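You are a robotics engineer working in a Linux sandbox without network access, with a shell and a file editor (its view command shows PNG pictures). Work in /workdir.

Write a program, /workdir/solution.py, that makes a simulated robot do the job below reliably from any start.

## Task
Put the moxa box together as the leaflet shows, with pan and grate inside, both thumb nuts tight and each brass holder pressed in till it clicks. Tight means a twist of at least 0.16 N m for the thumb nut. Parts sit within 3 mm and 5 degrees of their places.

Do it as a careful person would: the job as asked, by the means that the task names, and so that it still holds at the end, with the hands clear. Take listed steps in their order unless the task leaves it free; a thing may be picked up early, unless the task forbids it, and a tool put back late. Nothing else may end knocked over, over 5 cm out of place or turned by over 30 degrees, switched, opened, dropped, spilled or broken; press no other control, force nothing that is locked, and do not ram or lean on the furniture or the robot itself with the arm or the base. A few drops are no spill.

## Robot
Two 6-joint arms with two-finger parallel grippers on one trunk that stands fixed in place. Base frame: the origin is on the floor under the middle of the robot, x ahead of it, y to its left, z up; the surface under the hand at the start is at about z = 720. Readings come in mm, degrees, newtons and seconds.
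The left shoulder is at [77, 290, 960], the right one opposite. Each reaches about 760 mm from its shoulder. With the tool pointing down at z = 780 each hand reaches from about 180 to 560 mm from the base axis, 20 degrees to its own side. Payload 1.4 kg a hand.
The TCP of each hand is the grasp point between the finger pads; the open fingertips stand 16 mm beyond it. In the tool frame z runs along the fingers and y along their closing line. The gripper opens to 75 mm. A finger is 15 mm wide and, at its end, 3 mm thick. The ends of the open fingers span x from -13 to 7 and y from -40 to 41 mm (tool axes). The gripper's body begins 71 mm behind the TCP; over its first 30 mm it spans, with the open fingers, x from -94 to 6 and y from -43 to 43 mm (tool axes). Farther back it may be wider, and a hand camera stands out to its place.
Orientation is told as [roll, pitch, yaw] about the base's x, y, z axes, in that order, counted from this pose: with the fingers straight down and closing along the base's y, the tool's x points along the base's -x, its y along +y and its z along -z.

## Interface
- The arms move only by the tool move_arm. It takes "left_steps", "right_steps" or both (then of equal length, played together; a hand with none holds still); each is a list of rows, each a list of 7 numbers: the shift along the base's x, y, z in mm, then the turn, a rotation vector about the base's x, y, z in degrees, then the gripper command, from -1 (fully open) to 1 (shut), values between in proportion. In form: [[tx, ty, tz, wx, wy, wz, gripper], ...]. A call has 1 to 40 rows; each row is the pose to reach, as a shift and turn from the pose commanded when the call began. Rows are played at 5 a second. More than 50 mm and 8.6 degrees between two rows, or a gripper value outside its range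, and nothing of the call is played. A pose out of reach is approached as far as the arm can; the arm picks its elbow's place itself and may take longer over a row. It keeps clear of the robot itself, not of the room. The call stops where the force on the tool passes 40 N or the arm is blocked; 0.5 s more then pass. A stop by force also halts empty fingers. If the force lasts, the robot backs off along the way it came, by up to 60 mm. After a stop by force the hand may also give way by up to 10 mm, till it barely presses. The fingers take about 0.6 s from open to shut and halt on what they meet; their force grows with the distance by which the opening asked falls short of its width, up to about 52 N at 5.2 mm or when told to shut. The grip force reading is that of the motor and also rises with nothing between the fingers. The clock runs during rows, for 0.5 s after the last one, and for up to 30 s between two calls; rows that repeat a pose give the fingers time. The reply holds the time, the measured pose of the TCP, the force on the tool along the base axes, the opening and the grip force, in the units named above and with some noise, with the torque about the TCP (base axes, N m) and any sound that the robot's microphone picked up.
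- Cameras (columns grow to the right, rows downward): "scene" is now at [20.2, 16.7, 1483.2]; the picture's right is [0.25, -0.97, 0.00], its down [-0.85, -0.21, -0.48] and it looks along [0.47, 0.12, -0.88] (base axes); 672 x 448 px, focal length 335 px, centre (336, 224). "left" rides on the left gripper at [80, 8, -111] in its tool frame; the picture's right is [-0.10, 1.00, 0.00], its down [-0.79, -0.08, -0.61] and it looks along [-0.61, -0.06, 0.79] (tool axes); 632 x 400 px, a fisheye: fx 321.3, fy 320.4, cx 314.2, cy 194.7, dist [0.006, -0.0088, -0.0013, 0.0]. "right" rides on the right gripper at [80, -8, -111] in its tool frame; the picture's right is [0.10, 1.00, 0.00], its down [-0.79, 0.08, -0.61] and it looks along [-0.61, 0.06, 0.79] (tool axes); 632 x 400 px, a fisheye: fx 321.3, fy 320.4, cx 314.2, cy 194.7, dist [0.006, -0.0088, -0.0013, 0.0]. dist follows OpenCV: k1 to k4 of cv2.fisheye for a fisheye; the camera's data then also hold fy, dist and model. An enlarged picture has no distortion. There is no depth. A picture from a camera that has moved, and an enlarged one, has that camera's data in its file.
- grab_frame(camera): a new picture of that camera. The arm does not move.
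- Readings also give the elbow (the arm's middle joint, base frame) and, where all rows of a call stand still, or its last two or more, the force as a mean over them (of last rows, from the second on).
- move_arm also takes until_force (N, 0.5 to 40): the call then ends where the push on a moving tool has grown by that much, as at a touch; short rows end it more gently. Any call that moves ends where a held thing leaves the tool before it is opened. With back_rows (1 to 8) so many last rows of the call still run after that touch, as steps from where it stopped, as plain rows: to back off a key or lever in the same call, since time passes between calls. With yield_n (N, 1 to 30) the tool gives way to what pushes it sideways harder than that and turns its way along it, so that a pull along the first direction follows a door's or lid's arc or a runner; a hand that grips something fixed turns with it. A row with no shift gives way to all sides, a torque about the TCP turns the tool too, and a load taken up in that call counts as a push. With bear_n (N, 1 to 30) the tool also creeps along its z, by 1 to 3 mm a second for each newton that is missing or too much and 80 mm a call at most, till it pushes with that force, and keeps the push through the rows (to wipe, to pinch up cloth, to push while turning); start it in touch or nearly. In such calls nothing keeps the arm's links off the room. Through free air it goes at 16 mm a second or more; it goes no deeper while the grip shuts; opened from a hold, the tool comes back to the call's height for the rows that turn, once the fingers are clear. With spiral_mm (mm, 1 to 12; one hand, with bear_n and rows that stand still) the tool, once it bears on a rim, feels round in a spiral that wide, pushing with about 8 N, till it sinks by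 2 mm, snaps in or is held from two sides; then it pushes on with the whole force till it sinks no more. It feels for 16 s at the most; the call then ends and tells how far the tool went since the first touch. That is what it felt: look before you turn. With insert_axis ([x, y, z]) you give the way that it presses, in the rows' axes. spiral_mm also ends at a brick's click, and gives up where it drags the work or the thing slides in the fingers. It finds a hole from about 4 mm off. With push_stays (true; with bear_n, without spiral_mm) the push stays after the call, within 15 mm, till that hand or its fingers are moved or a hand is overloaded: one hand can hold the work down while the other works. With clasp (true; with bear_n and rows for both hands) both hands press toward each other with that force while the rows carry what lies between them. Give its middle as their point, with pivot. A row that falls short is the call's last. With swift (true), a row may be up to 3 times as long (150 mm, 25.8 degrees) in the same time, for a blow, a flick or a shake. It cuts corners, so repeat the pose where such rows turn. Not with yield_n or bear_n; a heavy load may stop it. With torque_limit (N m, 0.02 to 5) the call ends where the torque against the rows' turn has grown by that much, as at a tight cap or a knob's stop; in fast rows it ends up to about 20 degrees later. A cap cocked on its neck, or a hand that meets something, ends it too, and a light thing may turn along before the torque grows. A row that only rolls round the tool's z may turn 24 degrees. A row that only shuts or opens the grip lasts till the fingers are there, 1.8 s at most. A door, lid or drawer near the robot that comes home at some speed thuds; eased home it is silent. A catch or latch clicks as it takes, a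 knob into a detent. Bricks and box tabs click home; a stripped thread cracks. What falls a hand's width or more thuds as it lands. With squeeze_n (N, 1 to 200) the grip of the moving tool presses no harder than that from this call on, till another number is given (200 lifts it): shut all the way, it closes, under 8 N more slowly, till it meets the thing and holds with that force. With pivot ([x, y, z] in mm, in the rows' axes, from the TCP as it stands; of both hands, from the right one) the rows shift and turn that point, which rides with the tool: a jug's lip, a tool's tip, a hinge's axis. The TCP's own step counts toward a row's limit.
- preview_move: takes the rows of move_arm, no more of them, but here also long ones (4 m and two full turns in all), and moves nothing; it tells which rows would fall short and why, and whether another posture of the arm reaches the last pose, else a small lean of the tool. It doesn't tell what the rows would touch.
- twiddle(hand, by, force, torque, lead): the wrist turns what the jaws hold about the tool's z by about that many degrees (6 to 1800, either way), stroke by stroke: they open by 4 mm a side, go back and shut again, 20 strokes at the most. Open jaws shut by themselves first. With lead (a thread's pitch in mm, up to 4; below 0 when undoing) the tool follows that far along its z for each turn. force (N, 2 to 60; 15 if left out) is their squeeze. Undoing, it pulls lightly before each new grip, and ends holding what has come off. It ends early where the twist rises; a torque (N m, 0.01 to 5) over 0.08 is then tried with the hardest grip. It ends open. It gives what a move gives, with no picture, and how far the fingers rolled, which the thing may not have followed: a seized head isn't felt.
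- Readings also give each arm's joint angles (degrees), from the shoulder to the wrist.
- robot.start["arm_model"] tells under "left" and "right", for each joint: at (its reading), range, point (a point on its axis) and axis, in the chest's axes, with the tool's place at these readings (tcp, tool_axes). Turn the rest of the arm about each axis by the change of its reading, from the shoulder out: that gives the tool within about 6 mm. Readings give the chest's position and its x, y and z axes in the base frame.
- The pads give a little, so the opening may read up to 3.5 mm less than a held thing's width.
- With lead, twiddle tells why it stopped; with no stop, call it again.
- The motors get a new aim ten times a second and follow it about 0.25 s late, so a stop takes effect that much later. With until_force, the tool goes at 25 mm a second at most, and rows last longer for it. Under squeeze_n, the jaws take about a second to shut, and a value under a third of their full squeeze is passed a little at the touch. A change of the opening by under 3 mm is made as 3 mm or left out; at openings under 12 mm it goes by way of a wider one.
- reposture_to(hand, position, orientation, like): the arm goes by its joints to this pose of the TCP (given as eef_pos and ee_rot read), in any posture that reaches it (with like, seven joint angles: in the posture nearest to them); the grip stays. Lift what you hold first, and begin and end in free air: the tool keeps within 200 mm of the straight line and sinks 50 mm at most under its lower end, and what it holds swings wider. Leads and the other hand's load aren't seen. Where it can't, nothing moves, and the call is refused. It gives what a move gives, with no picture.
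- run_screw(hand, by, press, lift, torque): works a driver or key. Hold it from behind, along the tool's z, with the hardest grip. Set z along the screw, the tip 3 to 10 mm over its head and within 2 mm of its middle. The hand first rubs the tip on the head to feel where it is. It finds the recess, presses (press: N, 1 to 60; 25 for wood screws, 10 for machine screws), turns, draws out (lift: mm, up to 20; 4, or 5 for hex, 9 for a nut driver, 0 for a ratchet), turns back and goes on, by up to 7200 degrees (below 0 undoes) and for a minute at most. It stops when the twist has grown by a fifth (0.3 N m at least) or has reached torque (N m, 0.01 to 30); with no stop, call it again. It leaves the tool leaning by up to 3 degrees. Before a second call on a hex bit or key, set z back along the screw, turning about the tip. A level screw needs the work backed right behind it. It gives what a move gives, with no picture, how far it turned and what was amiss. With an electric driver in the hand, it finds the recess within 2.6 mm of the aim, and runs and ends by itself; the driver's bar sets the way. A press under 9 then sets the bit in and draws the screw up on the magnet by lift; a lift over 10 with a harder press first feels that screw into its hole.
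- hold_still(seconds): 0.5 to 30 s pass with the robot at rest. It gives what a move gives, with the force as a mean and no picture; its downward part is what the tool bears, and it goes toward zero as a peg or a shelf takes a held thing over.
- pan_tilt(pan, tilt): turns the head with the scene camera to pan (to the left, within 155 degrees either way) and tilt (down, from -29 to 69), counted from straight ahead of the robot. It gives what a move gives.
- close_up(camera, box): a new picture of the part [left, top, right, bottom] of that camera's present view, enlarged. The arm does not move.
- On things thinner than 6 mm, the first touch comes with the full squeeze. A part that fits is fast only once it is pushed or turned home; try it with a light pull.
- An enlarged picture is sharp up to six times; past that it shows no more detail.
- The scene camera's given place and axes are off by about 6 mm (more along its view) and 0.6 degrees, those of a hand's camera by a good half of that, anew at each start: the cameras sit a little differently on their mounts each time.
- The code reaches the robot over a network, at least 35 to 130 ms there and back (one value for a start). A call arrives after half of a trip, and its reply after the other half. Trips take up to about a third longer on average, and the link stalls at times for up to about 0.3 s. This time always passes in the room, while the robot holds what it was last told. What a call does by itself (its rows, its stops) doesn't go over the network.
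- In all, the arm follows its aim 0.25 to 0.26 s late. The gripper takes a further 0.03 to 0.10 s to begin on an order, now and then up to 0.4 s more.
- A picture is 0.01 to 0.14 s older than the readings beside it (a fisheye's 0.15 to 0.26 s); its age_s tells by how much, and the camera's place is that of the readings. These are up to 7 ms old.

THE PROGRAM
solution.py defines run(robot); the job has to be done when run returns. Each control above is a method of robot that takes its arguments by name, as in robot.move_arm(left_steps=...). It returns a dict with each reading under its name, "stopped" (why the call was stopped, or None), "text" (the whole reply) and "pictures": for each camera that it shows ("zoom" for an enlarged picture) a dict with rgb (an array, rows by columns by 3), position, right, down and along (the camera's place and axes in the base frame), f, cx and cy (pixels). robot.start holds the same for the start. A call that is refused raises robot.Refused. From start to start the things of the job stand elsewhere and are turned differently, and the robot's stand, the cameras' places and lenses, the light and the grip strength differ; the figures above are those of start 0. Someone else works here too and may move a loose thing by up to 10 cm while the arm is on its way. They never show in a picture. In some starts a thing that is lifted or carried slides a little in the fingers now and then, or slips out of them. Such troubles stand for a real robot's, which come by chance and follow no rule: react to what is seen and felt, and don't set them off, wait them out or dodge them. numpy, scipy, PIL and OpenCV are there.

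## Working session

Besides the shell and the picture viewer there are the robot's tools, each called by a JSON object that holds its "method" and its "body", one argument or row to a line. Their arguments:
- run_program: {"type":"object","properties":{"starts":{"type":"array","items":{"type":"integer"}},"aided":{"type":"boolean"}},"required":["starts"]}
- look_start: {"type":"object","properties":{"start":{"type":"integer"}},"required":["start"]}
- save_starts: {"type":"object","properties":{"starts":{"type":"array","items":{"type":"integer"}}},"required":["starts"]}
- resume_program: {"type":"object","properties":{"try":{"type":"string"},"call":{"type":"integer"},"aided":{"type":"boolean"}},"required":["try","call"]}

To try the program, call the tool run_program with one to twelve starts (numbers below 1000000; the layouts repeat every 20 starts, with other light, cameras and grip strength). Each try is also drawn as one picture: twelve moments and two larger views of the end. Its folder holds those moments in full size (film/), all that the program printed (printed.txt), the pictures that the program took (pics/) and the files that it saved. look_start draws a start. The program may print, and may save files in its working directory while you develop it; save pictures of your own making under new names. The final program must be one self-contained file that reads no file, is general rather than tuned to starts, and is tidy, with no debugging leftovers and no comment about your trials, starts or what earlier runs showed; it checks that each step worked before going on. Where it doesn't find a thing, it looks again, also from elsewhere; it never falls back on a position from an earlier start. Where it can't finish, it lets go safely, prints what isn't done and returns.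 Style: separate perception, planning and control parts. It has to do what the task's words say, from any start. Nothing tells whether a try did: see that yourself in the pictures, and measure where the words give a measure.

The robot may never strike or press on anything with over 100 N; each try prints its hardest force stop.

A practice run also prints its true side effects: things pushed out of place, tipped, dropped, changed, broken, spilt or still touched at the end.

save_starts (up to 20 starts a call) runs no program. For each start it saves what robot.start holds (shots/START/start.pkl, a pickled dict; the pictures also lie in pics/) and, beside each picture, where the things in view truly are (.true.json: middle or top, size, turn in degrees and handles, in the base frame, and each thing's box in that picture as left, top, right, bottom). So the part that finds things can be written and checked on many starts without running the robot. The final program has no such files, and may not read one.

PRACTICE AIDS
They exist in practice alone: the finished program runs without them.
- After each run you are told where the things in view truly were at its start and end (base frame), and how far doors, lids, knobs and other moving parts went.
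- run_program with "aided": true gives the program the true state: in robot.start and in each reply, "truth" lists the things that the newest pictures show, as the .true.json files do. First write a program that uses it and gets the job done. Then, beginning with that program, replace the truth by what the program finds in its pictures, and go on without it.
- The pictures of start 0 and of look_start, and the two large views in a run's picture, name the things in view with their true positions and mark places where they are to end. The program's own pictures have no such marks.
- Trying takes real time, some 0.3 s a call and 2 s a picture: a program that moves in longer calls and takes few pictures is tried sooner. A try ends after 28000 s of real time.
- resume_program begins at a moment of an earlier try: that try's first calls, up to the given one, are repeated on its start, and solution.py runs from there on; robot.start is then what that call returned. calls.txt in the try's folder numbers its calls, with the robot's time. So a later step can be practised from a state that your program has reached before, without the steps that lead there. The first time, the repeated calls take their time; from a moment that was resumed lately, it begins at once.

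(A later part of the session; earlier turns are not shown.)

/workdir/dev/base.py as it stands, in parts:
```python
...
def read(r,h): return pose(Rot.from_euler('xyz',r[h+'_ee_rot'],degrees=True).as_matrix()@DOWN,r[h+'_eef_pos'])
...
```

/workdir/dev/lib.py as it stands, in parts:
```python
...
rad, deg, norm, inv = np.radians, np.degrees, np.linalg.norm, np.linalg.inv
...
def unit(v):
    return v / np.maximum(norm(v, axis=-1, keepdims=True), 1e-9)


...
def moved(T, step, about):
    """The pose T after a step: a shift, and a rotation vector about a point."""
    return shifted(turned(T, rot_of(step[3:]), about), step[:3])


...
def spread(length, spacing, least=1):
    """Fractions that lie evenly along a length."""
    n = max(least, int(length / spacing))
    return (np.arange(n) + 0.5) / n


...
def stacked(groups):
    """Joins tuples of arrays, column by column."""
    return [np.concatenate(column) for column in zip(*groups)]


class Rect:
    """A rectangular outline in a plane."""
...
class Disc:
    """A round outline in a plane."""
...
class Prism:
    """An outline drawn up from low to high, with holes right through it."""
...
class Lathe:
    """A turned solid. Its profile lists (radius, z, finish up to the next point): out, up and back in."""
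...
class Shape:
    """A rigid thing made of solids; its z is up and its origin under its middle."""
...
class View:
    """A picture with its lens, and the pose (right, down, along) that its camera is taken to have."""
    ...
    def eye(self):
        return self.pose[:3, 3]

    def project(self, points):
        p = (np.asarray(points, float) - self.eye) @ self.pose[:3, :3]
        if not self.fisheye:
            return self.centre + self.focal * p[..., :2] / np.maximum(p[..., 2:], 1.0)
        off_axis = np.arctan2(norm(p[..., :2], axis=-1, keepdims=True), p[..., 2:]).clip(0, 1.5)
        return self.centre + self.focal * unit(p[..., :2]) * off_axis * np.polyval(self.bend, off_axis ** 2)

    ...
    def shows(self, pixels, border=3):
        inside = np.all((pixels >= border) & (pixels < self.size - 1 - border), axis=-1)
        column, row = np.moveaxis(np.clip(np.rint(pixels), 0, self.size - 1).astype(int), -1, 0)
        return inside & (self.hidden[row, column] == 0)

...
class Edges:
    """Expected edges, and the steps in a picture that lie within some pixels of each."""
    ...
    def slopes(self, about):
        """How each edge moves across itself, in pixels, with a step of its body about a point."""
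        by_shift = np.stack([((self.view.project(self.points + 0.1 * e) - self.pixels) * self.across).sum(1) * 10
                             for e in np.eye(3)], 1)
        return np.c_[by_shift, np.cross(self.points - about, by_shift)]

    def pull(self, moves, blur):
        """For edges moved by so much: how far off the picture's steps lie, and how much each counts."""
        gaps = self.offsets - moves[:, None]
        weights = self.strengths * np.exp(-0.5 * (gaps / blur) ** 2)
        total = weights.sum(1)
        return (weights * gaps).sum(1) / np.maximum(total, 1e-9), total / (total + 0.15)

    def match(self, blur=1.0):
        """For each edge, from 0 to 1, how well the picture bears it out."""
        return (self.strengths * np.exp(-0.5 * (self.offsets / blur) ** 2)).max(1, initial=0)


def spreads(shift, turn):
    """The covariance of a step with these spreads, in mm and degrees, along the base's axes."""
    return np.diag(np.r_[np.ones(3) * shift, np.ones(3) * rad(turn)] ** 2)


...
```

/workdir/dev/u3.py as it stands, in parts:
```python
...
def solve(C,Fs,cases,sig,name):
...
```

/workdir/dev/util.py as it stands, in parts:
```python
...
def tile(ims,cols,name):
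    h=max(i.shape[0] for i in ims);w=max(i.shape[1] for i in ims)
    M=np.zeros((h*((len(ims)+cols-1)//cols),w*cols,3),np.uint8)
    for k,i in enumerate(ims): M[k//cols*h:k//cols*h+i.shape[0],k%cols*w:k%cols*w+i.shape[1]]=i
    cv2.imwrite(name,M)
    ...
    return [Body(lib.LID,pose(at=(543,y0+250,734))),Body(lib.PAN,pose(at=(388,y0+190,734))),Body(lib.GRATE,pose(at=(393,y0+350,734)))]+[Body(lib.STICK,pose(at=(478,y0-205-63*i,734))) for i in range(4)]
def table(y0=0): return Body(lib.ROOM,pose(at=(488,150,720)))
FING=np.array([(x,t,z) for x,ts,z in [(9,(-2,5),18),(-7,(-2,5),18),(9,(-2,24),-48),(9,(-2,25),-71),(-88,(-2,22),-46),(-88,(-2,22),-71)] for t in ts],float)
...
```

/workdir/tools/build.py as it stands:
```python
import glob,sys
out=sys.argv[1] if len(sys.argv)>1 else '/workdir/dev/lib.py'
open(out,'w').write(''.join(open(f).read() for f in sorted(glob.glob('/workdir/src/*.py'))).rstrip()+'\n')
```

{"method": "run_program", "body": {
  "starts": [0,1,2,3,4,6,11,12,13,14,17,18],
  "aided": true
}}

```text
start 0: the program ran to its end; ended at 20 s after 40 calls; force stops 0; side effects: none; picture: runs/009_start0/film.png
truly, at the start (base frame, mm): ash pan middle [388.0, 340.0, 743.0], turned -90.0 degrees; ember grate middle [393.0, 500.0, 743.0], turned -90.0 degrees; moxa box lid middle [543.0, 400.0, 752.0], turned -90.0 degrees; moxa stick middle [478.0, -55.0, 779.0], turned -90.0 degrees; moxa stick middle [478.0, -118.0, 779.0], turned -90.0 degrees; moxa stick middle [478.0, -181.0, 779.0], turned -90.0 degrees; moxa stick middle [478.0, -244.0, 779.0], turned -90.0 degrees; thumb nut middle [419.0, 130.0, 743.0], turned -149.0 degrees; thumb nut middle [319.0, 183.0, 732.0], turned 91.0 degrees; brass holder middle [591.0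, -44.0, 750.0], turned -35.0 degrees; brass holder middle [458.0, 60.0, 750.0], turned -62.0 degrees; brass holder middle [299.0, -14.0, 734.0], turned -72.0 degrees; brass holder middle [358.0, -338.0, 736.0], turned 113.0 degrees; moxa box work board middle [488.0, 150.0, 736.0], turned -90.0 degrees; moxa box middle [568.0, 150.0, 775.0], turned -90.0 degrees
truly, at the end (base frame, mm): ash pan middle [388.0, 340.0, 743.0], turned -90.0 degrees; ember grate middle [393.0, 500.0, 743.0], turned -90.0 degrees; moxa box lid middle [543.0, 400.0, 752.0], turned -90.0 degrees; moxa stick middle [478.0, -55.0, 779.0], turned -90.0 degrees; moxa stick middle [478.0, -118.0, 779.0], turned -90.0 degrees; moxa stick middle [478.0, -181.0, 779.0], turned -90.0 degrees; moxa stick middle [478.0, -244.0, 779.0], turned -90.0 degrees; thumb nut middle [419.0, 130.0, 743.0], turned -149.0 degrees; thumb nut middle [319.0, 183.0, 732.0], turned 91.0 degrees; brass holder middle [591.0, -44.0, 750.0], turned -35.0 degrees; brass holder middle [458.0, 60.0, 750.0], turned -62.0 degrees; brass holder middle [299.0, -14.0, 734.0], turned -72.0 degrees; brass holder middle [358.0, -338.0, 736.0], turned 113.0 degrees; moxa box work board middle [488.0, 150.0, 736.0], turned -90.0 degrees; moxa box middle [568.0, 150.0, 775.0], turned -90.0 degrees
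20

start 1: the program ran to its end; ended at 22 s after 40 calls; force stops 0; side effects: none; picture: runs/009_start1/film.png
truly, at the start (base frame, mm): ash pan middle [388.0, 340.0, 743.0], turned -90.0 degrees; ember grate middle [393.0, 500.0, 743.0], turned -90.0 degrees; moxa box lid middle [543.0, 400.0, 752.0], turned -90.0 degrees; moxa stick middle [478.0, -55.0, 779.0], turned -90.0 degrees; moxa stick middle [478.0, -118.0, 779.0], turned -90.0 degrees; moxa stick middle [478.0, -181.0, 779.0], turned -90.0 degrees; moxa stick middle [478.0, -244.0, 779.0], turned -90.0 degrees; thumb nut middle [309.0, 262.0, 729.0], turned -103.0 degrees; thumb nut middle [440.0, 154.0, 743.0], turned 19.0 degrees; brass holder middle [297.0, 36.0, 734.0], turned -64.0 degrees; brass holder middle [575.0, 27.0, 750.0], turned -11.0 degrees; brass holder middle [575.0, -164.0, 750.0], turned -95.0 degrees; brass holder middle [343.0, -309.0, 734.0], turned 145.0 degrees; moxa box work board middle [488.0, 150.0, 736.0], turned -90.0 degrees; moxa box middle [568.0, 150.0, 775.0], turned -90.0 degrees
truly, at the end (base frame, mm): ash pan middle [388.0, 340.0, 743.0], turned -90.0 degrees; ember grate middle [393.0, 500.0, 743.0], turned -90.0 degrees; moxa box lid middle [543.0, 400.0, 752.0], turned -90.0 degrees; moxa stick middle [478.0, -55.0, 779.0], turned -90.0 degrees; moxa stick middle [478.0, -118.0, 779.0], turned -90.0 degrees; moxa stick middle [478.0, -181.0, 779.0], turned -90.0 degrees; moxa stick middle [478.0, -244.0, 779.0], turned -90.0 degrees; thumb nut middle [309.0, 262.0, 729.0], turned -103.0 degrees; thumb nut middle [440.0, 154.0, 743.0], turned 19.0 degrees; brass holder middle [297.0, 36.0, 734.0], turned -64.0 degrees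; brass holder middle [575.0, 27.0, 750.0], turned -11.0 degrees; brass holder middle [575.0, -164.0, 750.0], turned -95.0 degrees; brass holder middle [343.0, -309.0, 734.0], turned 145.0 degrees; moxa box work board middle [488.0, 150.0, 736.0], turned -90.0 degrees; moxa box middle [568.0, 150.0, 775.0], turned -90.0 degrees
20

start 2: the program ran to its end; ended at 22 s after 32 calls; force stops 0; side effects: none; picture: runs/009_start2/film.png
truly, at the start (base frame, mm): ash pan middle [388.0, 390.0, 743.0], turned -90.0 degrees; ember grate middle [393.0, 550.0, 743.0], turned -90.0 degrees; moxa box lid middle [543.0, 450.0, 752.0], turned -90.0 degrees; moxa stick middle [478.0, -5.0, 779.0], turned -90.0 degrees; moxa stick middle [478.0, -68.0, 779.0], turned -90.0 degrees; moxa stick middle [478.0, -131.0, 779.0], turned -90.0 degrees; moxa stick middle [478.0, -194.0, 779.0], turned -90.0 degrees; thumb nut middle [365.0, 227.0, 743.0], turned 37.0 degrees; thumb nut middle [314.0, 210.0, 734.0], turned 30.0 degrees; brass holder middle [333.0, 46.0, 750.0], turned 117.0 degrees; brass holder middle [473.0, 39.0, 750.0], turned -29.0 degrees; brass holder middle [308.0, 128.0, 736.0], turned 8.0 degrees; brass holder middle [301.0, -229.0, 736.0], turned -21.0 degrees; moxa box work board middle [488.0, 200.0, 736.0], turned -90.0 degrees; moxa box middle [568.0, 200.0, 775.0], turned -90.0 degrees
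truly, at the end (base frame, mm): ash pan middle [388.0, 390.0, 743.0], turned -90.0 degrees; ember grate middle [393.0, 550.0, 743.0], turned -90.0 degrees; moxa box lid middle [543.0, 450.0, 752.0], turned -90.0 degrees; moxa stick middle [478.0, -5.0, 779.0], turned -90.0 degrees; moxa stick middle [478.0, -68.0, 779.0], turned -90.0 degrees; moxa stick middle [478.0, -131.0, 779.0], turned -90.0 degrees; moxa stick middle [478.0, -194.0, 779.0], turned -90.0 degrees; thumb nut middle [365.0, 227.0, 743.0], turned 37.0 degrees; thumb nut middle [314.0, 210.0, 734.0], turned 30.0 degrees; brass holder middle [333.0, 46.0, 750.0], turned 117.0 degrees; brass holder middle [473.0, 39.0, 750.0], turned -29.0 degrees; brass holder middle [308.0, 128.0, 736.0], turned 8.0 degrees; brass holder middle [301.0, -229.0, 736.0], turned -21.0 degrees; moxa box work board middle [488.0, 200.0, 736.0], turned -90.0 degrees; moxa box middle [568.0, 200.0, 775.0], turned -90.0 degrees
12

start 3: the program ran to its end; ended at 22 s after 32 calls; force stops 0; side effects: none; picture: runs/009_start3/film.png
truly, at the start (base frame, mm): ash pan middle [396.0, 212.0, 743.0], turned 125.0 degrees; ember grate middle [393.0, 500.0, 743.0], turned -90.0 degrees; moxa box lid middle [543.0, 400.0, 752.0], turned -90.0 degrees; moxa stick middle [478.0, -55.0, 779.0], turned -90.0 degrees; moxa stick middle [478.0, -118.0, 779.0], turned -90.0 degrees; moxa stick middle [478.0, -181.0, 779.0], turned -90.0 degrees; moxa stick middle [478.0, -244.0, 779.0], turned -90.0 degrees; thumb nut middle [296.0, 258.0, 729.0], turned 162.0 degrees; thumb nut middle [413.0, 100.0, 743.0], turned -90.0 degrees; brass holder middle [385.0, 8.0, 750.0], turned 104.0 degrees; brass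 holder middle [493.0, -14.0, 750.0], turned -71.0 degrees; brass holder middle [364.0, 98.0, 750.0], turned 10.0 degrees; brass holder middle [330.0, -253.0, 750.0], turned -133.0 degrees; moxa box work board middle [488.0, 150.0, 736.0], turned -90.0 degrees; moxa box middle [568.0, 150.0, 775.0], turned -90.0 degrees
truly, at the end (base frame, mm): ash pan middle [396.0, 212.0, 743.0], turned 125.0 degrees; ember grate middle [393.0, 500.0, 743.0], turned -90.0 degrees; moxa box lid middle [543.0, 400.0, 752.0], turned -90.0 degrees; moxa stick middle [478.0, -55.0, 779.0], turned -90.0 degrees; moxa stick middle [478.0, -118.0, 779.0], turned -90.0 degrees; moxa stick middle [478.0, -181.0, 779.0], turned -90.0 degrees; moxa stick middle [478.0, -244.0, 779.0], turned -90.0 degrees; thumb nut middle [296.0, 258.0, 729.0], turned 162.0 degrees; thumb nut middle [413.0, 100.0, 743.0], turned -90.0 degrees; brass holder middle [385.0, 8.0, 750.0], turned 104.0 degrees; brass holder middle [493.0, -14.0, 750.0], turned -71.0 degrees; brass holder middle [364.0, 98.0, 750.0], turned 10.0 degrees; brass holder middle [330.0, -253.0, 750.0], turned -133.0 degrees; moxa box work board middle [488.0, 150.0, 736.0], turned -90.0 degrees; moxa box middle [568.0, 150.0, 775.0], turned -90.0 degrees
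12

start 4: the program ran to its end; ended at 22 s after 35 calls; force stops 0; side effects: none; picture: runs/009_start4/film.png
truly, at the start (base frame, mm): ash pan middle [388.0, 240.0, 743.0], turned -90.0 degrees; ember grate middle [393.0, 400.0, 743.0], turned -90.0 degrees; moxa box lid middle [543.0, 300.0, 752.0], turned -90.0 degrees; moxa stick middle [478.0, -155.0, 779.0], turned -90.0 degrees; moxa stick middle [478.0, -218.0, 779.0], turned -90.0 degrees; moxa stick middle [478.0, -281.0, 779.0], turned -90.0 degrees; moxa stick middle [478.0, -344.0, 779.0], turned -90.0 degrees; thumb nut middle [432.0, 63.0, 743.0], turned 109.0 degrees; thumb nut middle [362.0, 12.0, 743.0], turned -115.0 degrees; brass holder middle [378.0, -279.0, 750.0], turned 115.0 degrees; brass holder middle [261.0, -279.0, 736.0], turned 50.0 degrees; brass holder middle [534.0, -243.0, 750.0], turned 175.0 degrees; brass holder middle [348.0, -375.0, 750.0], turned 64.0 degrees; moxa box work board middle [488.0, 50.0, 736.0], turned -90.0 degrees; moxa box middle [568.0, 50.0, 775.0], turned -90.0 degrees
truly, at the end (base frame, mm): ash pan middle [388.0, 240.0, 743.0], turned -90.0 degrees; ember grate middle [393.0, 400.0, 743.0], turned -90.0 degrees; moxa box lid middle [543.0, 300.0, 752.0], turned -90.0 degrees; moxa stick middle [478.0, -155.0, 779.0], turned -90.0 degrees; moxa stick middle [478.0, -218.0, 779.0], turned -90.0 degrees; moxa stick middle [478.0, -281.0, 779.0], turned -90.0 degrees; moxa stick middle [478.0, -344.0, 779.0], turned -90.0 degrees; thumb nut middle [432.0, 63.0, 743.0], turned 109.0 degrees; thumb nut middle [362.0, 12.0, 743.0], turned -115.0 degrees; brass holder middle [378.0, -279.0, 750.0], turned 115.0 degrees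; brass holder middle [261.0, -279.0, 736.0], turned 50.0 degrees; brass holder middle [534.0, -243.0, 750.0], turned 175.0 degrees; brass holder middle [348.0, -375.0, 750.0], turned 64.0 degrees; moxa box work board middle [488.0, 50.0, 736.0], turned -90.0 degrees; moxa box middle [568.0, 50.0, 775.0], turned -90.0 degrees
15

start 6: the program ran to its end; ended at 21 s after 32 calls; force stops 0; side effects: none; picture: runs/009_start6/film.png
truly, at the start (base frame, mm): ash pan middle [388.0, 340.0, 743.0], turned -90.0 degrees; ember grate middle [393.0, 500.0, 743.0], turned -90.0 degrees; moxa box lid middle [543.0, 400.0, 752.0], turned -90.0 degrees; moxa stick middle [478.0, -55.0, 779.0], turned -90.0 degrees; moxa stick middle [478.0, -118.0, 779.0], turned -90.0 degrees; moxa stick middle [478.0, -181.0, 779.0], turned -90.0 degrees; moxa stick middle [478.0, -244.0, 779.0], turned -90.0 degrees; thumb nut middle [361.0, 232.0, 743.0], turned 101.0 degrees; thumb nut middle [363.0, 153.0, 743.0], turned -171.0 degrees; brass holder middle [347.0, 25.0, 750.0], turned -117.0 degrees; brass holder middle [330.0, -220.0, 750.0], turned 43.0 degrees; brass holder middle [293.0, -156.0, 736.0], turned -56.0 degrees; brass holder middle [333.0, -336.0, 734.0], turned -57.0 degrees; moxa box work board middle [488.0, 150.0, 736.0], turned -90.0 degrees; moxa box middle [568.0, 150.0, 775.0], turned -90.0 degrees
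truly, at the end (base frame, mm): ash pan middle [388.0, 340.0, 743.0], turned -90.0 degrees; ember grate middle [393.0, 500.0, 743.0], turned -90.0 degrees; moxa box lid middle [543.0, 400.0, 752.0], turned -90.0 degrees; moxa stick middle [478.0, -55.0, 779.0], turned -90.0 degrees; moxa stick middle [478.0, -118.0, 779.0], turned -90.0 degrees; moxa stick middle [478.0, -181.0, 779.0], turned -90.0 degrees; moxa stick middle [478.0, -244.0, 779.0], turned -90.0 degrees; thumb nut middle [361.0, 232.0, 743.0], turned 101.0 degrees; thumb nut middle [363.0, 153.0, 743.0], turned -171.0 degrees; brass holder middle [347.0, 25.0, 750.0], turned -117.0 degrees; brass holder middle [330.0, -220.0, 750.0], turned 43.0 degrees; brass holder middle [293.0, -156.0, 736.0], turned -56.0 degrees; brass holder middle [333.0, -336.0, 734.0], turned -57.0 degrees; moxa box work board middle [488.0, 150.0, 736.0], turned -90.0 degrees; moxa box middle [568.0, 150.0, 775.0], turned -90.0 degrees
12

start 11: the program ran to its end; ended at 20 s after 36 calls; force stops 0; side effects: none; picture: runs/009_start11/film.png
truly, at the start (base frame, mm): ash pan middle [388.0, 340.0, 743.0], turned -90.0 degrees; ember grate middle [393.0, 500.0, 743.0], turned -90.0 degrees; moxa box lid middle [543.0, 400.0, 752.0], turned -90.0 degrees; moxa stick middle [478.0, -55.0, 779.0], turned -90.0 degrees; moxa stick middle [478.0, -118.0, 779.0], turned -90.0 degrees; moxa stick middle [478.0, -181.0, 779.0], turned -90.0 degrees; moxa stick middle [478.0, -244.0, 779.0], turned -90.0 degrees; thumb nut middle [423.0, 240.0, 743.0], turned 85.0 degrees; thumb nut middle [305.0, 234.0, 732.0], turned 75.0 degrees; brass holder middle [428.0, -153.0, 750.0], turned -1.0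 degrees; brass holder middle [551.0, -50.0, 750.0], turned 56.0 degrees; brass holder middle [458.0, 34.0, 750.0], turned 96.0 degrees; brass holder middle [335.0, -246.0, 750.0], turned 141.0 degrees; moxa box work board middle [488.0, 150.0, 736.0], turned -90.0 degrees; moxa box middle [568.0, 150.0, 775.0], turned -90.0 degrees
truly, at the end (base frame, mm): ash pan middle [388.0, 340.0, 743.0], turned -90.0 degrees; ember grate middle [393.0, 500.0, 743.0], turned -90.0 degrees; moxa box lid middle [543.0, 400.0, 752.0], turned -90.0 degrees; moxa stick middle [478.0, -55.0, 779.0], turned -90.0 degrees; moxa stick middle [478.0, -118.0, 779.0], turned -90.0 degrees; moxa stick middle [478.0, -181.0, 779.0], turned -90.0 degrees; moxa stick middle [478.0, -244.0, 779.0], turned -90.0 degrees; thumb nut middle [423.0, 240.0, 743.0], turned 85.0 degrees; thumb nut middle [305.0, 234.0, 732.0], turned 75.0 degrees; brass holder middle [428.0, -153.0, 750.0], turned -1.0 degrees; brass holder middle [551.0, -50.0, 750.0], turned 56.0 degrees; brass holder middle [458.0, 34.0, 750.0], turned 96.0 degrees; brass holder middle [335.0, -246.0, 750.0], turned 141.0 degrees; moxa box work board middle [488.0, 150.0, 736.0], turned -90.0 degrees; moxa box middle [568.0, 150.0, 775.0], turned -90.0 degrees
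16

start 12: the program ran to its end; ended at 21 s after 36 calls; force stops 0; side effects: none; picture: runs/009_start12/film.png
truly, at the start (base frame, mm): ash pan middle [316.0, 219.0, 741.0], turned 23.0 degrees; ember grate middle [393.0, 500.0, 743.0], turned -90.0 degrees; moxa box lid middle [543.0, 400.0, 752.0], turned -90.0 degrees; moxa stick middle [478.0, -55.0, 779.0], turned -90.0 degrees; moxa stick middle [478.0, -118.0, 779.0], turned -90.0 degrees; moxa stick middle [478.0, -181.0, 779.0], turned -90.0 degrees; moxa stick middle [478.0, -244.0, 779.0], turned -90.0 degrees; thumb nut middle [416.0, 107.0, 743.0], turned -173.0 degrees; thumb nut middle [346.0, 108.0, 743.0], turned -14.0 degrees; brass holder middle [293.0, -131.0, 736.0], turned 90.0 degrees; brass holder middle [314.0, 18.0, 736.0], turned -21.0 degrees; brass holder middle [581.0, -164.0, 750.0], turned -101.0 degrees; brass holder middle [291.0, -257.0, 736.0], turned -172.0 degrees; moxa box work board middle [488.0, 150.0, 736.0], turned -90.0 degrees; moxa box middle [568.0, 150.0, 775.0], turned -90.0 degrees
truly, at the end (base frame, mm): ash pan middle [316.0, 219.0, 741.0], turned 23.0 degrees; ember grate middle [393.0, 500.0, 743.0], turned -90.0 degrees; moxa box lid middle [543.0, 400.0, 752.0], turned -90.0 degrees; moxa stick middle [478.0, -55.0, 779.0], turned -90.0 degrees; moxa stick middle [478.0, -118.0, 779.0], turned -90.0 degrees; moxa stick middle [478.0, -181.0, 779.0], turned -90.0 degrees; moxa stick middle [478.0, -244.0, 779.0], turned -90.0 degrees; thumb nut middle [416.0, 107.0, 743.0], turned -173.0 degrees; thumb nut middle [346.0, 108.0, 743.0], turned -14.0 degrees; brass holder middle [293.0, -131.0, 736.0], turned 90.0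 degrees; brass holder middle [314.0, 18.0, 736.0], turned -21.0 degrees; brass holder middle [581.0, -164.0, 750.0], turned -101.0 degrees; brass holder middle [291.0, -257.0, 736.0], turned -172.0 degrees; moxa box work board middle [488.0, 150.0, 736.0], turned -90.0 degrees; moxa box middle [568.0, 150.0, 775.0], turned -90.0 degrees
16

start 13: the program ran to its end; ended at 22 s after 40 calls; force stops 0; side effects: none; picture: runs/009_start13/film.png
truly, at the start (base frame, mm): ash pan middle [290.0, 111.0, 737.0], turned 72.0 degrees; ember grate middle [393.0, 500.0, 743.0], turned -90.0 degrees; moxa box lid middle [543.0, 400.0, 752.0], turned -90.0 degrees; moxa stick middle [478.0, -55.0, 779.0], turned -90.0 degrees; moxa stick middle [478.0, -118.0, 779.0], turned -90.0 degrees; moxa stick middle [478.0, -181.0, 779.0], turned -90.0 degrees; moxa stick middle [478.0, -244.0, 779.0], turned -90.0 degrees; thumb nut middle [302.0, 231.0, 729.0], turned -71.0 degrees; thumb nut middle [425.0, 134.0, 743.0], turned -112.0 degrees; brass holder middle [551.0, -145.0, 750.0], turned 179.0 degrees; brass holder middle [457.0, 65.0, 750.0], turned 100.0 degrees; brass holder middle [305.0, -210.0, 736.0], turned -167.0 degrees; brass holder middle [357.0, -310.0, 734.0], turned -23.0 degrees; moxa box work board middle [488.0, 150.0, 736.0], turned -90.0 degrees; moxa box middle [568.0, 150.0, 775.0], turned -90.0 degrees
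truly, at the end (base frame, mm): ash pan middle [290.0, 111.0, 737.0], turned 72.0 degrees; ember grate middle [393.0, 500.0, 743.0], turned -90.0 degrees; moxa box lid middle [543.0, 400.0, 752.0], turned -90.0 degrees; moxa stick middle [478.0, -55.0, 779.0], turned -90.0 degrees; moxa stick middle [478.0, -118.0, 779.0], turned -90.0 degrees; moxa stick middle [478.0, -181.0, 779.0], turned -90.0 degrees; moxa stick middle [478.0, -244.0, 779.0], turned -90.0 degrees; thumb nut middle [302.0, 231.0, 729.0], turned -71.0 degrees; thumb nut middle [425.0, 134.0, 743.0], turned -112.0 degrees; brass holder middle [551.0, -145.0, 750.0], turned 179.0 degrees; brass holder middle [457.0, 65.0, 750.0], turned 100.0 degrees; brass holder middle [305.0, -210.0, 736.0], turned -167.0 degrees; brass holder middle [357.0, -310.0, 734.0], turned -23.0 degrees; moxa box work board middle [488.0, 150.0, 736.0], turned -90.0 degrees; moxa box middle [568.0, 150.0, 775.0], turned -90.0 degrees
20

start 14: the program ran to its end; ended at 19 s after 32 calls; force stops 0; side effects: none; picture: runs/009_start14/film.png
truly, at the start (base frame, mm): ash pan middle [310.0, 265.0, 740.0], turned 173.0 degrees; ember grate middle [393.0, 550.0, 743.0], turned -90.0 degrees; moxa box lid middle [543.0, 450.0, 752.0], turned -90.0 degrees; moxa stick middle [478.0, -5.0, 779.0], turned -90.0 degrees; moxa stick middle [478.0, -68.0, 779.0], turned -90.0 degrees; moxa stick middle [478.0, -131.0, 779.0], turned -90.0 degrees; moxa stick middle [478.0, -194.0, 779.0], turned -90.0 degrees; thumb nut middle [426.0, 221.0, 743.0], turned -100.0 degrees; thumb nut middle [379.0, 163.0, 743.0], turned -69.0 degrees; brass holder middle [411.0, -138.0, 750.0], turned -97.0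 degrees; brass holder middle [417.0, 52.0, 750.0], turned -120.0 degrees; brass holder middle [382.0, -59.0, 750.0], turned -149.0 degrees; brass holder middle [289.0, -190.0, 736.0], turned -174.0 degrees; moxa box work board middle [488.0, 200.0, 736.0], turned -90.0 degrees
truly, at the end (base frame, mm): ash pan middle [310.0, 265.0, 740.0], turned 173.0 degrees; ember grate middle [393.0, 550.0, 743.0], turned -90.0 degrees; moxa box lid middle [543.0, 450.0, 752.0], turned -90.0 degrees; moxa stick middle [478.0, -5.0, 779.0], turned -90.0 degrees; moxa stick middle [478.0, -68.0, 779.0], turned -90.0 degrees; moxa stick middle [478.0, -131.0, 779.0], turned -90.0 degrees; moxa stick middle [478.0, -194.0, 779.0], turned -90.0 degrees; thumb nut middle [426.0, 221.0, 743.0], turned -100.0 degrees; thumb nut middle [379.0, 163.0, 743.0], turned -69.0 degrees; brass holder middle [411.0, -138.0, 750.0], turned -97.0 degrees; brass holder middle [417.0, 52.0, 750.0], turned -120.0 degrees; brass holder middle [382.0, -59.0, 750.0], turned -149.0 degrees; brass holder middle [289.0, -190.0, 736.0], turned -174.0 degrees; moxa box work board middle [488.0, 200.0, 736.0], turned -90.0 degrees; moxa box middle [568.0, 200.0, 775.0], turned -90.0 degrees
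12

start 17: the program ran to its end; ended at 20 s after 35 calls; force stops 0; side effects: none; picture: runs/009_start17/film.png
truly, at the start (base frame, mm): ash pan middle [388.0, 240.0, 743.0], turned -90.0 degrees; ember grate middle [393.0, 400.0, 743.0], turned -90.0 degrees; moxa box lid middle [543.0, 300.0, 752.0], turned -90.0 degrees; moxa stick middle [478.0, -155.0, 779.0], turned -90.0 degrees; moxa stick middle [478.0, -218.0, 779.0], turned -90.0 degrees; moxa stick middle [478.0, -281.0, 779.0], turned -90.0 degrees; moxa stick middle [478.0, -344.0, 779.0], turned -90.0 degrees; thumb nut middle [301.0, 16.0, 732.0], turned -75.0 degrees; thumb nut middle [314.0, 105.0, 729.0], turned 171.0 degrees; brass holder middle [288.0, -162.0, 734.0], turned 92.0 degrees; brass holder middle [391.0, -175.0, 750.0], turned -111.0 degrees; brass holder middle [427.0, -67.0, 750.0], turned 168.0 degrees; brass holder middle [336.0, -358.0, 750.0], turned 124.0 degrees; moxa box work board middle [488.0, 50.0, 736.0], turned -90.0 degrees; moxa box middle [568.0, 50.0, 775.0], turned -90.0 degrees
truly, at the end (base frame, mm): ash pan middle [388.0, 240.0, 743.0], turned -90.0 degrees; ember grate middle [393.0, 400.0, 743.0], turned -90.0 degrees; moxa box lid middle [543.0, 300.0, 752.0], turned -90.0 degrees; moxa stick middle [478.0, -155.0, 779.0], turned -90.0 degrees; moxa stick middle [478.0, -218.0, 779.0], turned -90.0 degrees; moxa stick middle [478.0, -281.0, 779.0], turned -90.0 degrees; moxa stick middle [478.0, -344.0, 779.0], turned -90.0 degrees; thumb nut middle [301.0, 16.0, 732.0], turned -75.0 degrees; thumb nut middle [314.0, 105.0, 729.0], turned 171.0 degrees; brass holder middle [288.0, -162.0, 734.0], turned 92.0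 degrees; brass holder middle [391.0, -175.0, 750.0], turned -111.0 degrees; brass holder middle [427.0, -67.0, 750.0], turned 168.0 degrees; brass holder middle [336.0, -358.0, 750.0], turned 124.0 degrees; moxa box work board middle [488.0, 50.0, 736.0], turned -90.0 degrees; moxa box middle [568.0, 50.0, 775.0], turned -90.0 degrees
15

start 18: the program ran to its end; ended at 21 s after 32 calls; force stops 0; side effects: none; picture: runs/009_start18/film.png
truly, at the start (base frame, mm): ash pan middle [388.0, 340.0, 743.0], turned -90.0 degrees; ember grate middle [393.0, 500.0, 743.0], turned -90.0 degrees; moxa box lid middle [543.0, 400.0, 752.0], turned -90.0 degrees; moxa stick middle [478.0, -55.0, 779.0], turned -90.0 degrees; moxa stick middle [478.0, -118.0, 779.0], turned -90.0 degrees; moxa stick middle [478.0, -181.0, 779.0], turned -90.0 degrees; moxa stick middle [478.0, -244.0, 779.0], turned -90.0 degrees; thumb nut middle [337.0, 117.0, 743.0], turned -73.0 degrees; thumb nut middle [400.0, 194.0, 743.0], turned 66.0 degrees; brass holder middle [244.0, -72.0, 734.0], turned -114.0 degrees; brass holder middle [265.0, -238.0, 736.0], turned -15.0 degrees; brass holder middle [557.0, -140.0, 750.0], turned 13.0 degrees; brass holder middle [349.0, -337.0, 736.0], turned 60.0 degrees; moxa box work board middle [488.0, 150.0, 736.0], turned -90.0 degrees; moxa box middle [568.0, 150.0, 775.0], turned -90.0 degrees
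truly, at the end (base frame, mm): ash pan middle [388.0, 340.0, 743.0], turned -90.0 degrees; ember grate middle [393.0, 500.0, 743.0], turned -90.0 degrees; moxa box lid middle [543.0, 400.0, 752.0], turned -90.0 degrees; moxa stick middle [478.0, -55.0, 779.0], turned -90.0 degrees; moxa stick middle [478.0, -118.0, 779.0], turned -90.0 degrees; moxa stick middle [478.0, -181.0, 779.0], turned -90.0 degrees; moxa stick middle [478.0, -244.0, 779.0], turned -90.0 degrees; thumb nut middle [337.0, 117.0, 743.0], turned -73.0 degrees; thumb nut middle [400.0, 194.0, 743.0], turned 66.0 degrees; brass holder middle [244.0, -72.0, 734.0], turned -114.0 degrees; brass holder middle [265.0, -238.0, 736.0], turned -15.0 degrees; brass holder middle [557.0, -140.0, 750.0], turned 13.0 degrees; brass holder middle [349.0, -337.0, 736.0], turned 60.0 degrees; moxa box work board middle [488.0, 150.0, 736.0], turned -90.0 degrees; moxa box middle [568.0, 150.0, 775.0], turned -90.0 degrees
12
```

```bash
cd /workdir && cat > dev/u4.py <<'E'
from util import *
import base
lg=pickle.load(open('runs/009_start1/log.pkl','rb'))
print(type(lg['truth']), [ (s,r[s+'_width']) for s,r,f,z in lg['hand']])
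tile([cv2.resize(z['rgb'][:,:,::-1],(500,500)) for s,r,f,z in lg['hand']]+[cv2.resize(lg['frame']['rgb'][:,:,::-1],(500,333))],3,'v/a.png')
E
python3 dev/u4.py
```

```text
Traceback (most recent call last):
  File "/workdir/dev/u4.py", line 1, in <module>
    from util import *
  File "/workdir/dev/util.py", line 2, in <module>
    import lib
  File "/workdir/dev/lib.py", line 360, in <module>
    WOOD, BEECH, WALNUT = Shape("thumb nut", Lathe([(0, 0, BLACK), (12.2, 0, BLACK), (12.4, 15.7, BLACK), (10.5, 18, BLACK), (0, 18, None)]))
                                                           ^^^^^
NameError: name 'BLACK' is not defined
```

View /workdir/v/a.png

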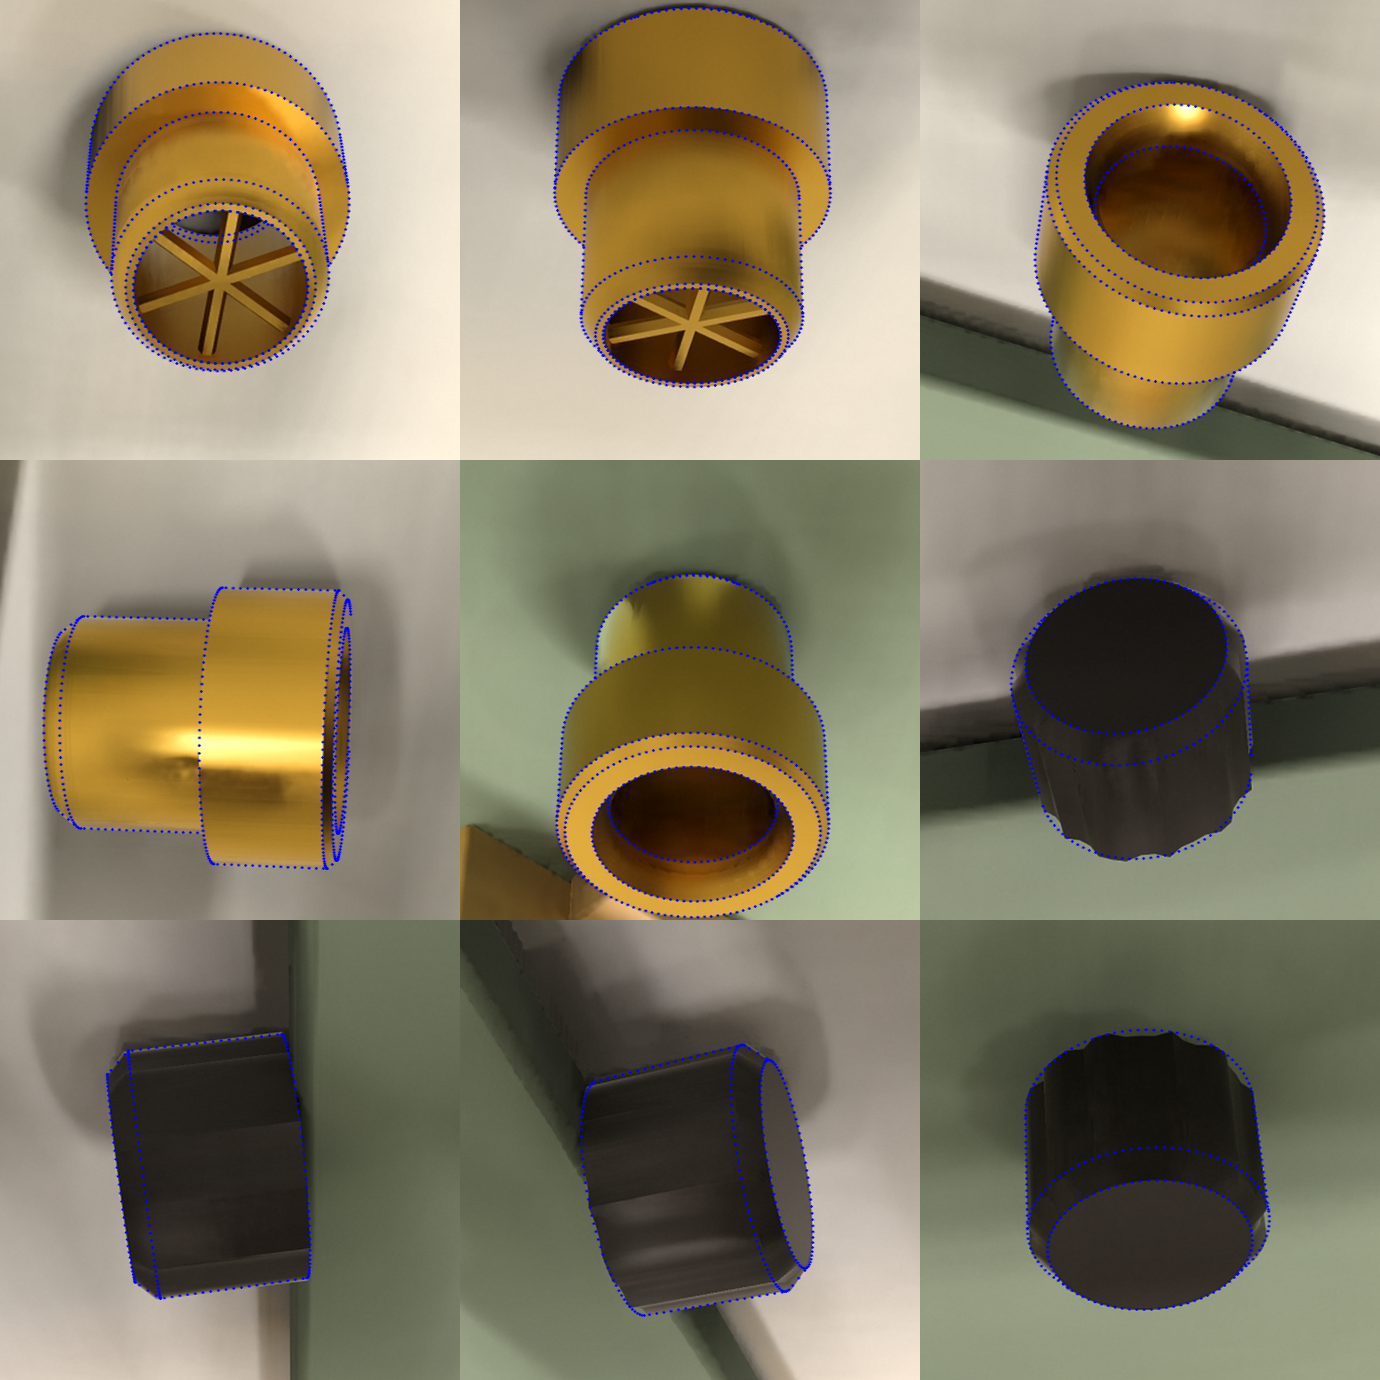

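```bash
cd /workdir && cat > src/20_kit.py <<'E'


# ======================================================================================
# The kit: what each thing looks like, and where it belongs
# ======================================================================================

# A finish is red, green, blue and gloss; a glossy face may look brighter or darker than its colour.
WOOD, BEECH, WALNUT = (240, 190, 108, 0), (232, 186, 132, 0), (115, 68, 48, 0)
GREEN, WHITE, BLACK = (148, 163, 135, 0), (232, 227, 216, 0), (52, 50, 50, 0)
PAPER, BAND, HERB = (255, 250, 228, 0), (50, 115, 70, 0), (160, 148, 95, 0)
STEEL, BRASS = (205, 201, 192, 0.7), (200, 146, 30, 0.45)

HOLES = [(x, y) for x in (33, -33) for y in (-40, 40)]      # for the holders, from the box's middle
STUDS = [(0, -79), (0, 79)]


def peg(diameter, low, high, finish, x=0.0, y=0.0):
    return Lathe([(diameter / 2, low, finish), (diameter / 2, high, finish), (0, high, None)], x, y)


def plain(finish, *profile):
    return Lathe([(r, z, finish) for r, z in profile])


BOOTH = Shape("booth", Prism(Rect(820, 1290, 118), -30, 0, WHITE, sharp=False),
              *[Prism(Rect(1400, 20, 0, y), -30, 900, WHITE, sharp=False) for y in (-650, 650)])
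BOARD = Shape("board", Prism(Rect(320, 860), 0, 14, GREEN))
CLEATS = Shape("cleats", *[Prism(Rect(10, 144, x, 0), 0, 8, BEECH) for x in (-69.5, 69.5)],
               *[Prism(Rect(92, 10, 0, y), 0, 8, BEECH) for y in (-95.5, 95.5)])
STAND = Shape("stand", Prism(Disc(37), 0, 18, BEECH, (Disc(21),)))
BOX = Shape("box", Prism(Rect(128, 180), 0, 8, WOOD, (Rect(76, 104),)),
            Prism(Rect(128, 180), 8, 28, WOOD, (Rect(92, 120),)),
            Prism(Rect(128, 180), 28, 60, WOOD, (Rect(108, 136),)),
            *[peg(6, 60, 82, STEEL, *xy) for xy in STUDS])
PAN = Shape("pan", Prism(Rect(90, 118), 0, 1.5, STEEL), Prism(Rect(90, 118), 1.5, 3, STEEL, (Rect(82, 110),)),
            peg(16, 1.5, 18, STEEL))
GRATE = Shape("grate", Prism(Rect(106, 134), 0, 3, BLACK), peg(16, 3, 18, BLACK))
LID = Shape("lid", Prism(Rect(128, 180), 0, 10, WOOD, (*[Disc(25.5, *xy) for xy in HOLES],
                                                       *[Disc(8, *xy) for xy in STUDS])), peg(22, 10, 36, WALNUT))
NUT = Shape("thumb nut", plain(BLACK, (0, 0), (12.2, 0), (12.4, 15.7), (10.5, 18), (0, 18)))
HOLDER = Shape("brass holder", plain(BRASS, (9.5, 0), (10.5, 0), (12, 2), (12, 18), (15.5, 18), (15.5, 31),
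                                     (14.5, 32), (11.5, 32), (9.5, 27), (9.5, 0)))
STICK = Shape("moxa stick", Lathe([(0, 0, HERB), (9, 0, PAPER), (9, 17, BAND), (9, 22, PAPER), (9, 68, BAND),
                                   (9, 73, PAPER), (9, 90, HERB), (0, 90, None)]))
E
sed -i 's/lib.ROOM/lib.BOOTH/' dev/util.py; python3 tools/build.py; python3 dev/u4.py
```

```text
<class 'list'> [('left', 75.0), ('left', 45.1), ('left', 23.0), ('right', 75.0), ('right', 45.1)]
```

View /workdir/v/a.png

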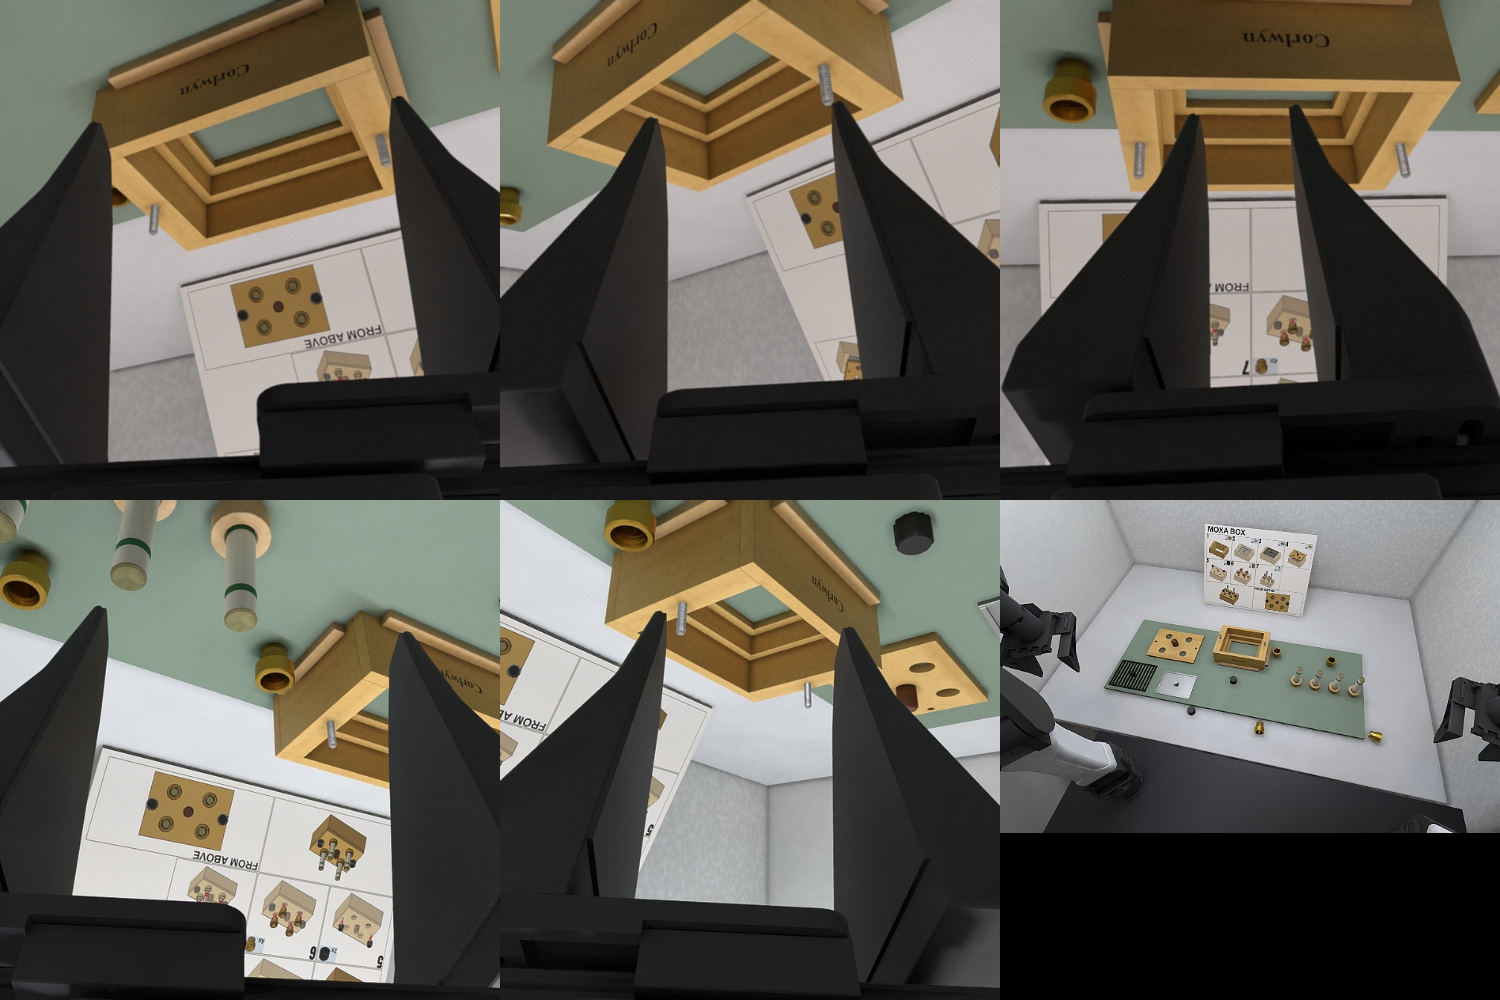

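```bash
cd /workdir && cat > dev/u5.py <<'E'
from util import *
import base,glob
D=[]
for f in sorted(glob.glob('runs/009_*/log.pkl')):
    lg=pickle.load(open(f,'rb'))
    for side in('left','right'):
        vs=[]
        for s,r,fr,z in lg['hand']:
            if s==side: v=View(z);v.given=inv(base.read(r,s))@v.given;vs.append((v,r[s+'_width']))
        D.append((side,vs))
for side in('left','right'):
    G=np.array([v.given[:3,3] for s,vs in D if s==side for v,w in vs]);print(side,G.mean(0),G.std(0),[v.given[:3,3] for v,w in D[0 if side=='left' else 1][1]])
C=np.array([(7,21,-43),(7,16.5,-32),(7,12.3,-22),(7,9.3,-14),(7,7.3,-7),(7,5.9,0),(7,4.7,7),(6.5,3.6,13),(4.5,2.6,16),(2,.5,16),(-5,0,14),(-12,0,8),(-18,0,1),(-24,0,-8),(-29,0,-17),(-34,0,-26)],float)
sig=np.array([(1,3,.01)]*8+[(3,2,.01),(3,1,.01)]+[(4,.4,.01)]*6);C0=C.copy()
X=[np.zeros(6) for d in D];ab=np.array([0,0,-10.])
def edges(v,w,search):
    out=[]
    for s in(-1,1):
        P=(C+[0,w/2,0])*[1,s,1]
        for k in range(len(P)-1):
            t=spread(norm(v.project(P[k])-v.project(P[k+1])),5)
            out.append((P[k]+t[:,None]*(P[k+1]-P[k]),np.tile(unit(P[k+1]-P[k])*s,(len(t),1)),np.full(len(t),k),t,np.full(len(t),s)))
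    p,a,k,t,s=stacked(out);m=v.shows(v.project(p),4);p,a,k,t,s=[q[m] for q in(p,a,k,t,s)]
    return Edges(v,search,p,a,np.tile([50.,0,0],(len(p),1))*POL,np.zeros(len(p))),k,t,s
POL=1
for it,blur in enumerate([14,10,8,6,4,3,2,2,1.5,1.5,1.2,1,1,1]):
    n=C.size;N=n+6*len(D);H=np.zeros((N,N));g=np.zeros(N)
    H[:n,:n]=np.diag(1/sig.ravel()**2);g[:n]=-H[:n,:n]@(C-C0).ravel();M=[]
    for c,(side,vs) in enumerate(D):
        sl=slice(n+6*c,n+6*c+6);cam=vs[0][0].given[:3,3]
        Pi=inv(spreads(2.5,.35));H[sl,sl]+=Pi;g[sl]-=Pi@X[c]
        for v,w in vs:
            v.pose=inv(moved(np.eye(4),X[c],cam))@vs[0][0].given
            e,k,t,s=edges(v,w,max(4,2.5*blur));S=e.slopes(cam);J=np.zeros((len(k),N));J[:,sl]=S;r=np.arange(len(k))
            for o,ww in((0,1-t),(1,t)):
                for j in range(3): J[r,3*(k+o)+j]+=ww*S[:,j]*(s if j==1 else 1)
            gap,wt=e.pull(np.zeros(len(k)),blur);wt=wt/blur**2/3;H+=J.T@(J*wt[:,None]);g+=J.T@(wt*gap);M.append(e.match().mean())
    x=np.linalg.solve(H,g);C+=x[:n].reshape(-1,3);X=[a+x[n+6*c:n+6*c+6] for c,a in enumerate(X)]
    if it%4==0 or it==13: print(it,np.mean(M),np.min(M))
print(C.round(1).tolist());X=np.array(X)*[1,1,1,57.3,57.3,57.3]
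print(X[0::2].mean(0),X[1::2].mean(0),X.std(0))
ims=[]
for side,vs in D[:2]:
    for v,w in vs[1:]:
        im=v.rgb.astype(np.uint8)[:,:,::-1].copy();e=edges(v,w,4)[0]
        for p,m in zip(e.pixels,e.match()): cv2.circle(im,tuple(np.rint(p*16).astype(int)),16,(255,90,0) if m>.4 else(0,0,255),-1,cv2.LINE_AA,4)
        ims.append(im[80:540])
tile(ims[:2],2,'v/a.png')
E
python3 dev/u5.py
```

```text
left [  81.36    6.99 -110.84] [0.18 0.18 0.15] [array([  81.11,    7.22, -110.78]), array([  81.34,    7.04, -110.61]), array([  81.24,    6.84, -110.94])]
right [  80.62   -7.29 -111.73] [0.15 0.13 0.16] [array([  80.57,   -7.49, -111.95]), array([  80.43,   -7.36, -111.41])]
0 0.010891724545283208 0.00024971204490914636
4 0.0334536559188344 0.005650720759113364
8 0.04750658980034466 0.004736785407293584
12 0.057036056881260684 0.00699267376245976
13 0.058986461264504055 0.01172616867624911
[[7.2, 20.9, -43.0], [8.4, 19.5, -32.0], [7.4, 14.6, -22.0], [6.9, 10.5, -14.0], [6.8, 10.5, -7.0], [7.1, 7.3, -0.0], [7.2, 0.1, 7.0], [7.0, -0.9, 13.0], [6.3, 2.6, 16.0], [2.9, 4.9, 16.0], [-6.6, -1.5, 14.0], [-23.7, -1.0, 8.0], [-23.6, -1.0, 1.0], [-34.6, -0.9, -8.0], [-34.2, -0.7, -17.0], [-37.8, -0.9, -26.0]]
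[ 0.36 -0.62  0.48 -0.09  0.07  0.04] [-0.22  0.48  0.72 -0.08 -0.03 -0.02] [1.69 1.61 2.27 0.31 0.19 0.24]
```

```bash
cd /workdir && sed -i 's/^POL=1/POL=-1/' dev/u5.py && python3 dev/u5.py
```

```text
left [  81.36    6.99 -110.84] [0.18 0.18 0.15] [array([  81.11,    7.22, -110.78]), array([  81.34,    7.04, -110.61]), array([  81.24,    6.84, -110.94])]
right [  80.62   -7.29 -111.73] [0.15 0.13 0.16] [array([  80.57,   -7.49, -111.95]), array([  80.43,   -7.36, -111.41])]
0 0.08802031869343795 0.0018463150547929656
4 0.7725089134837523 0.5344872014913257
8 0.9107421095456869 0.7990029674379582
12 0.9156996394429184 0.7915690613389526
13 0.9156494905789018 0.7910359731661811
[[7.1, 20.0, -43.0], [7.1, 15.4, -32.0], [7.0, 11.3, -22.0], [7.2, 7.7, -14.0], [6.6, 6.7, -7.0], [6.8, 5.3, -0.0], [6.7, 4.2, 7.0], [7.0, 2.9, 13.0], [6.2, 2.4, 16.0], [5.2, 0.3, 16.0], [-4.4, -0.1, 14.0], [-10.4, 0.0, 8.0], [-16.6, 0.0, 1.0], [-24.6, 0.5, -8.0], [-32.7, 1.1, -17.0], [-40.7, 1.6, -26.0]]
[ 1.76 -1.06 -0.87  0.04  0.09 -0.  ] [-1.76  1.79  1.26 -0.02 -0.06  0.01] [3.29 2.15 4.52 0.22 0.24 0.15]
```

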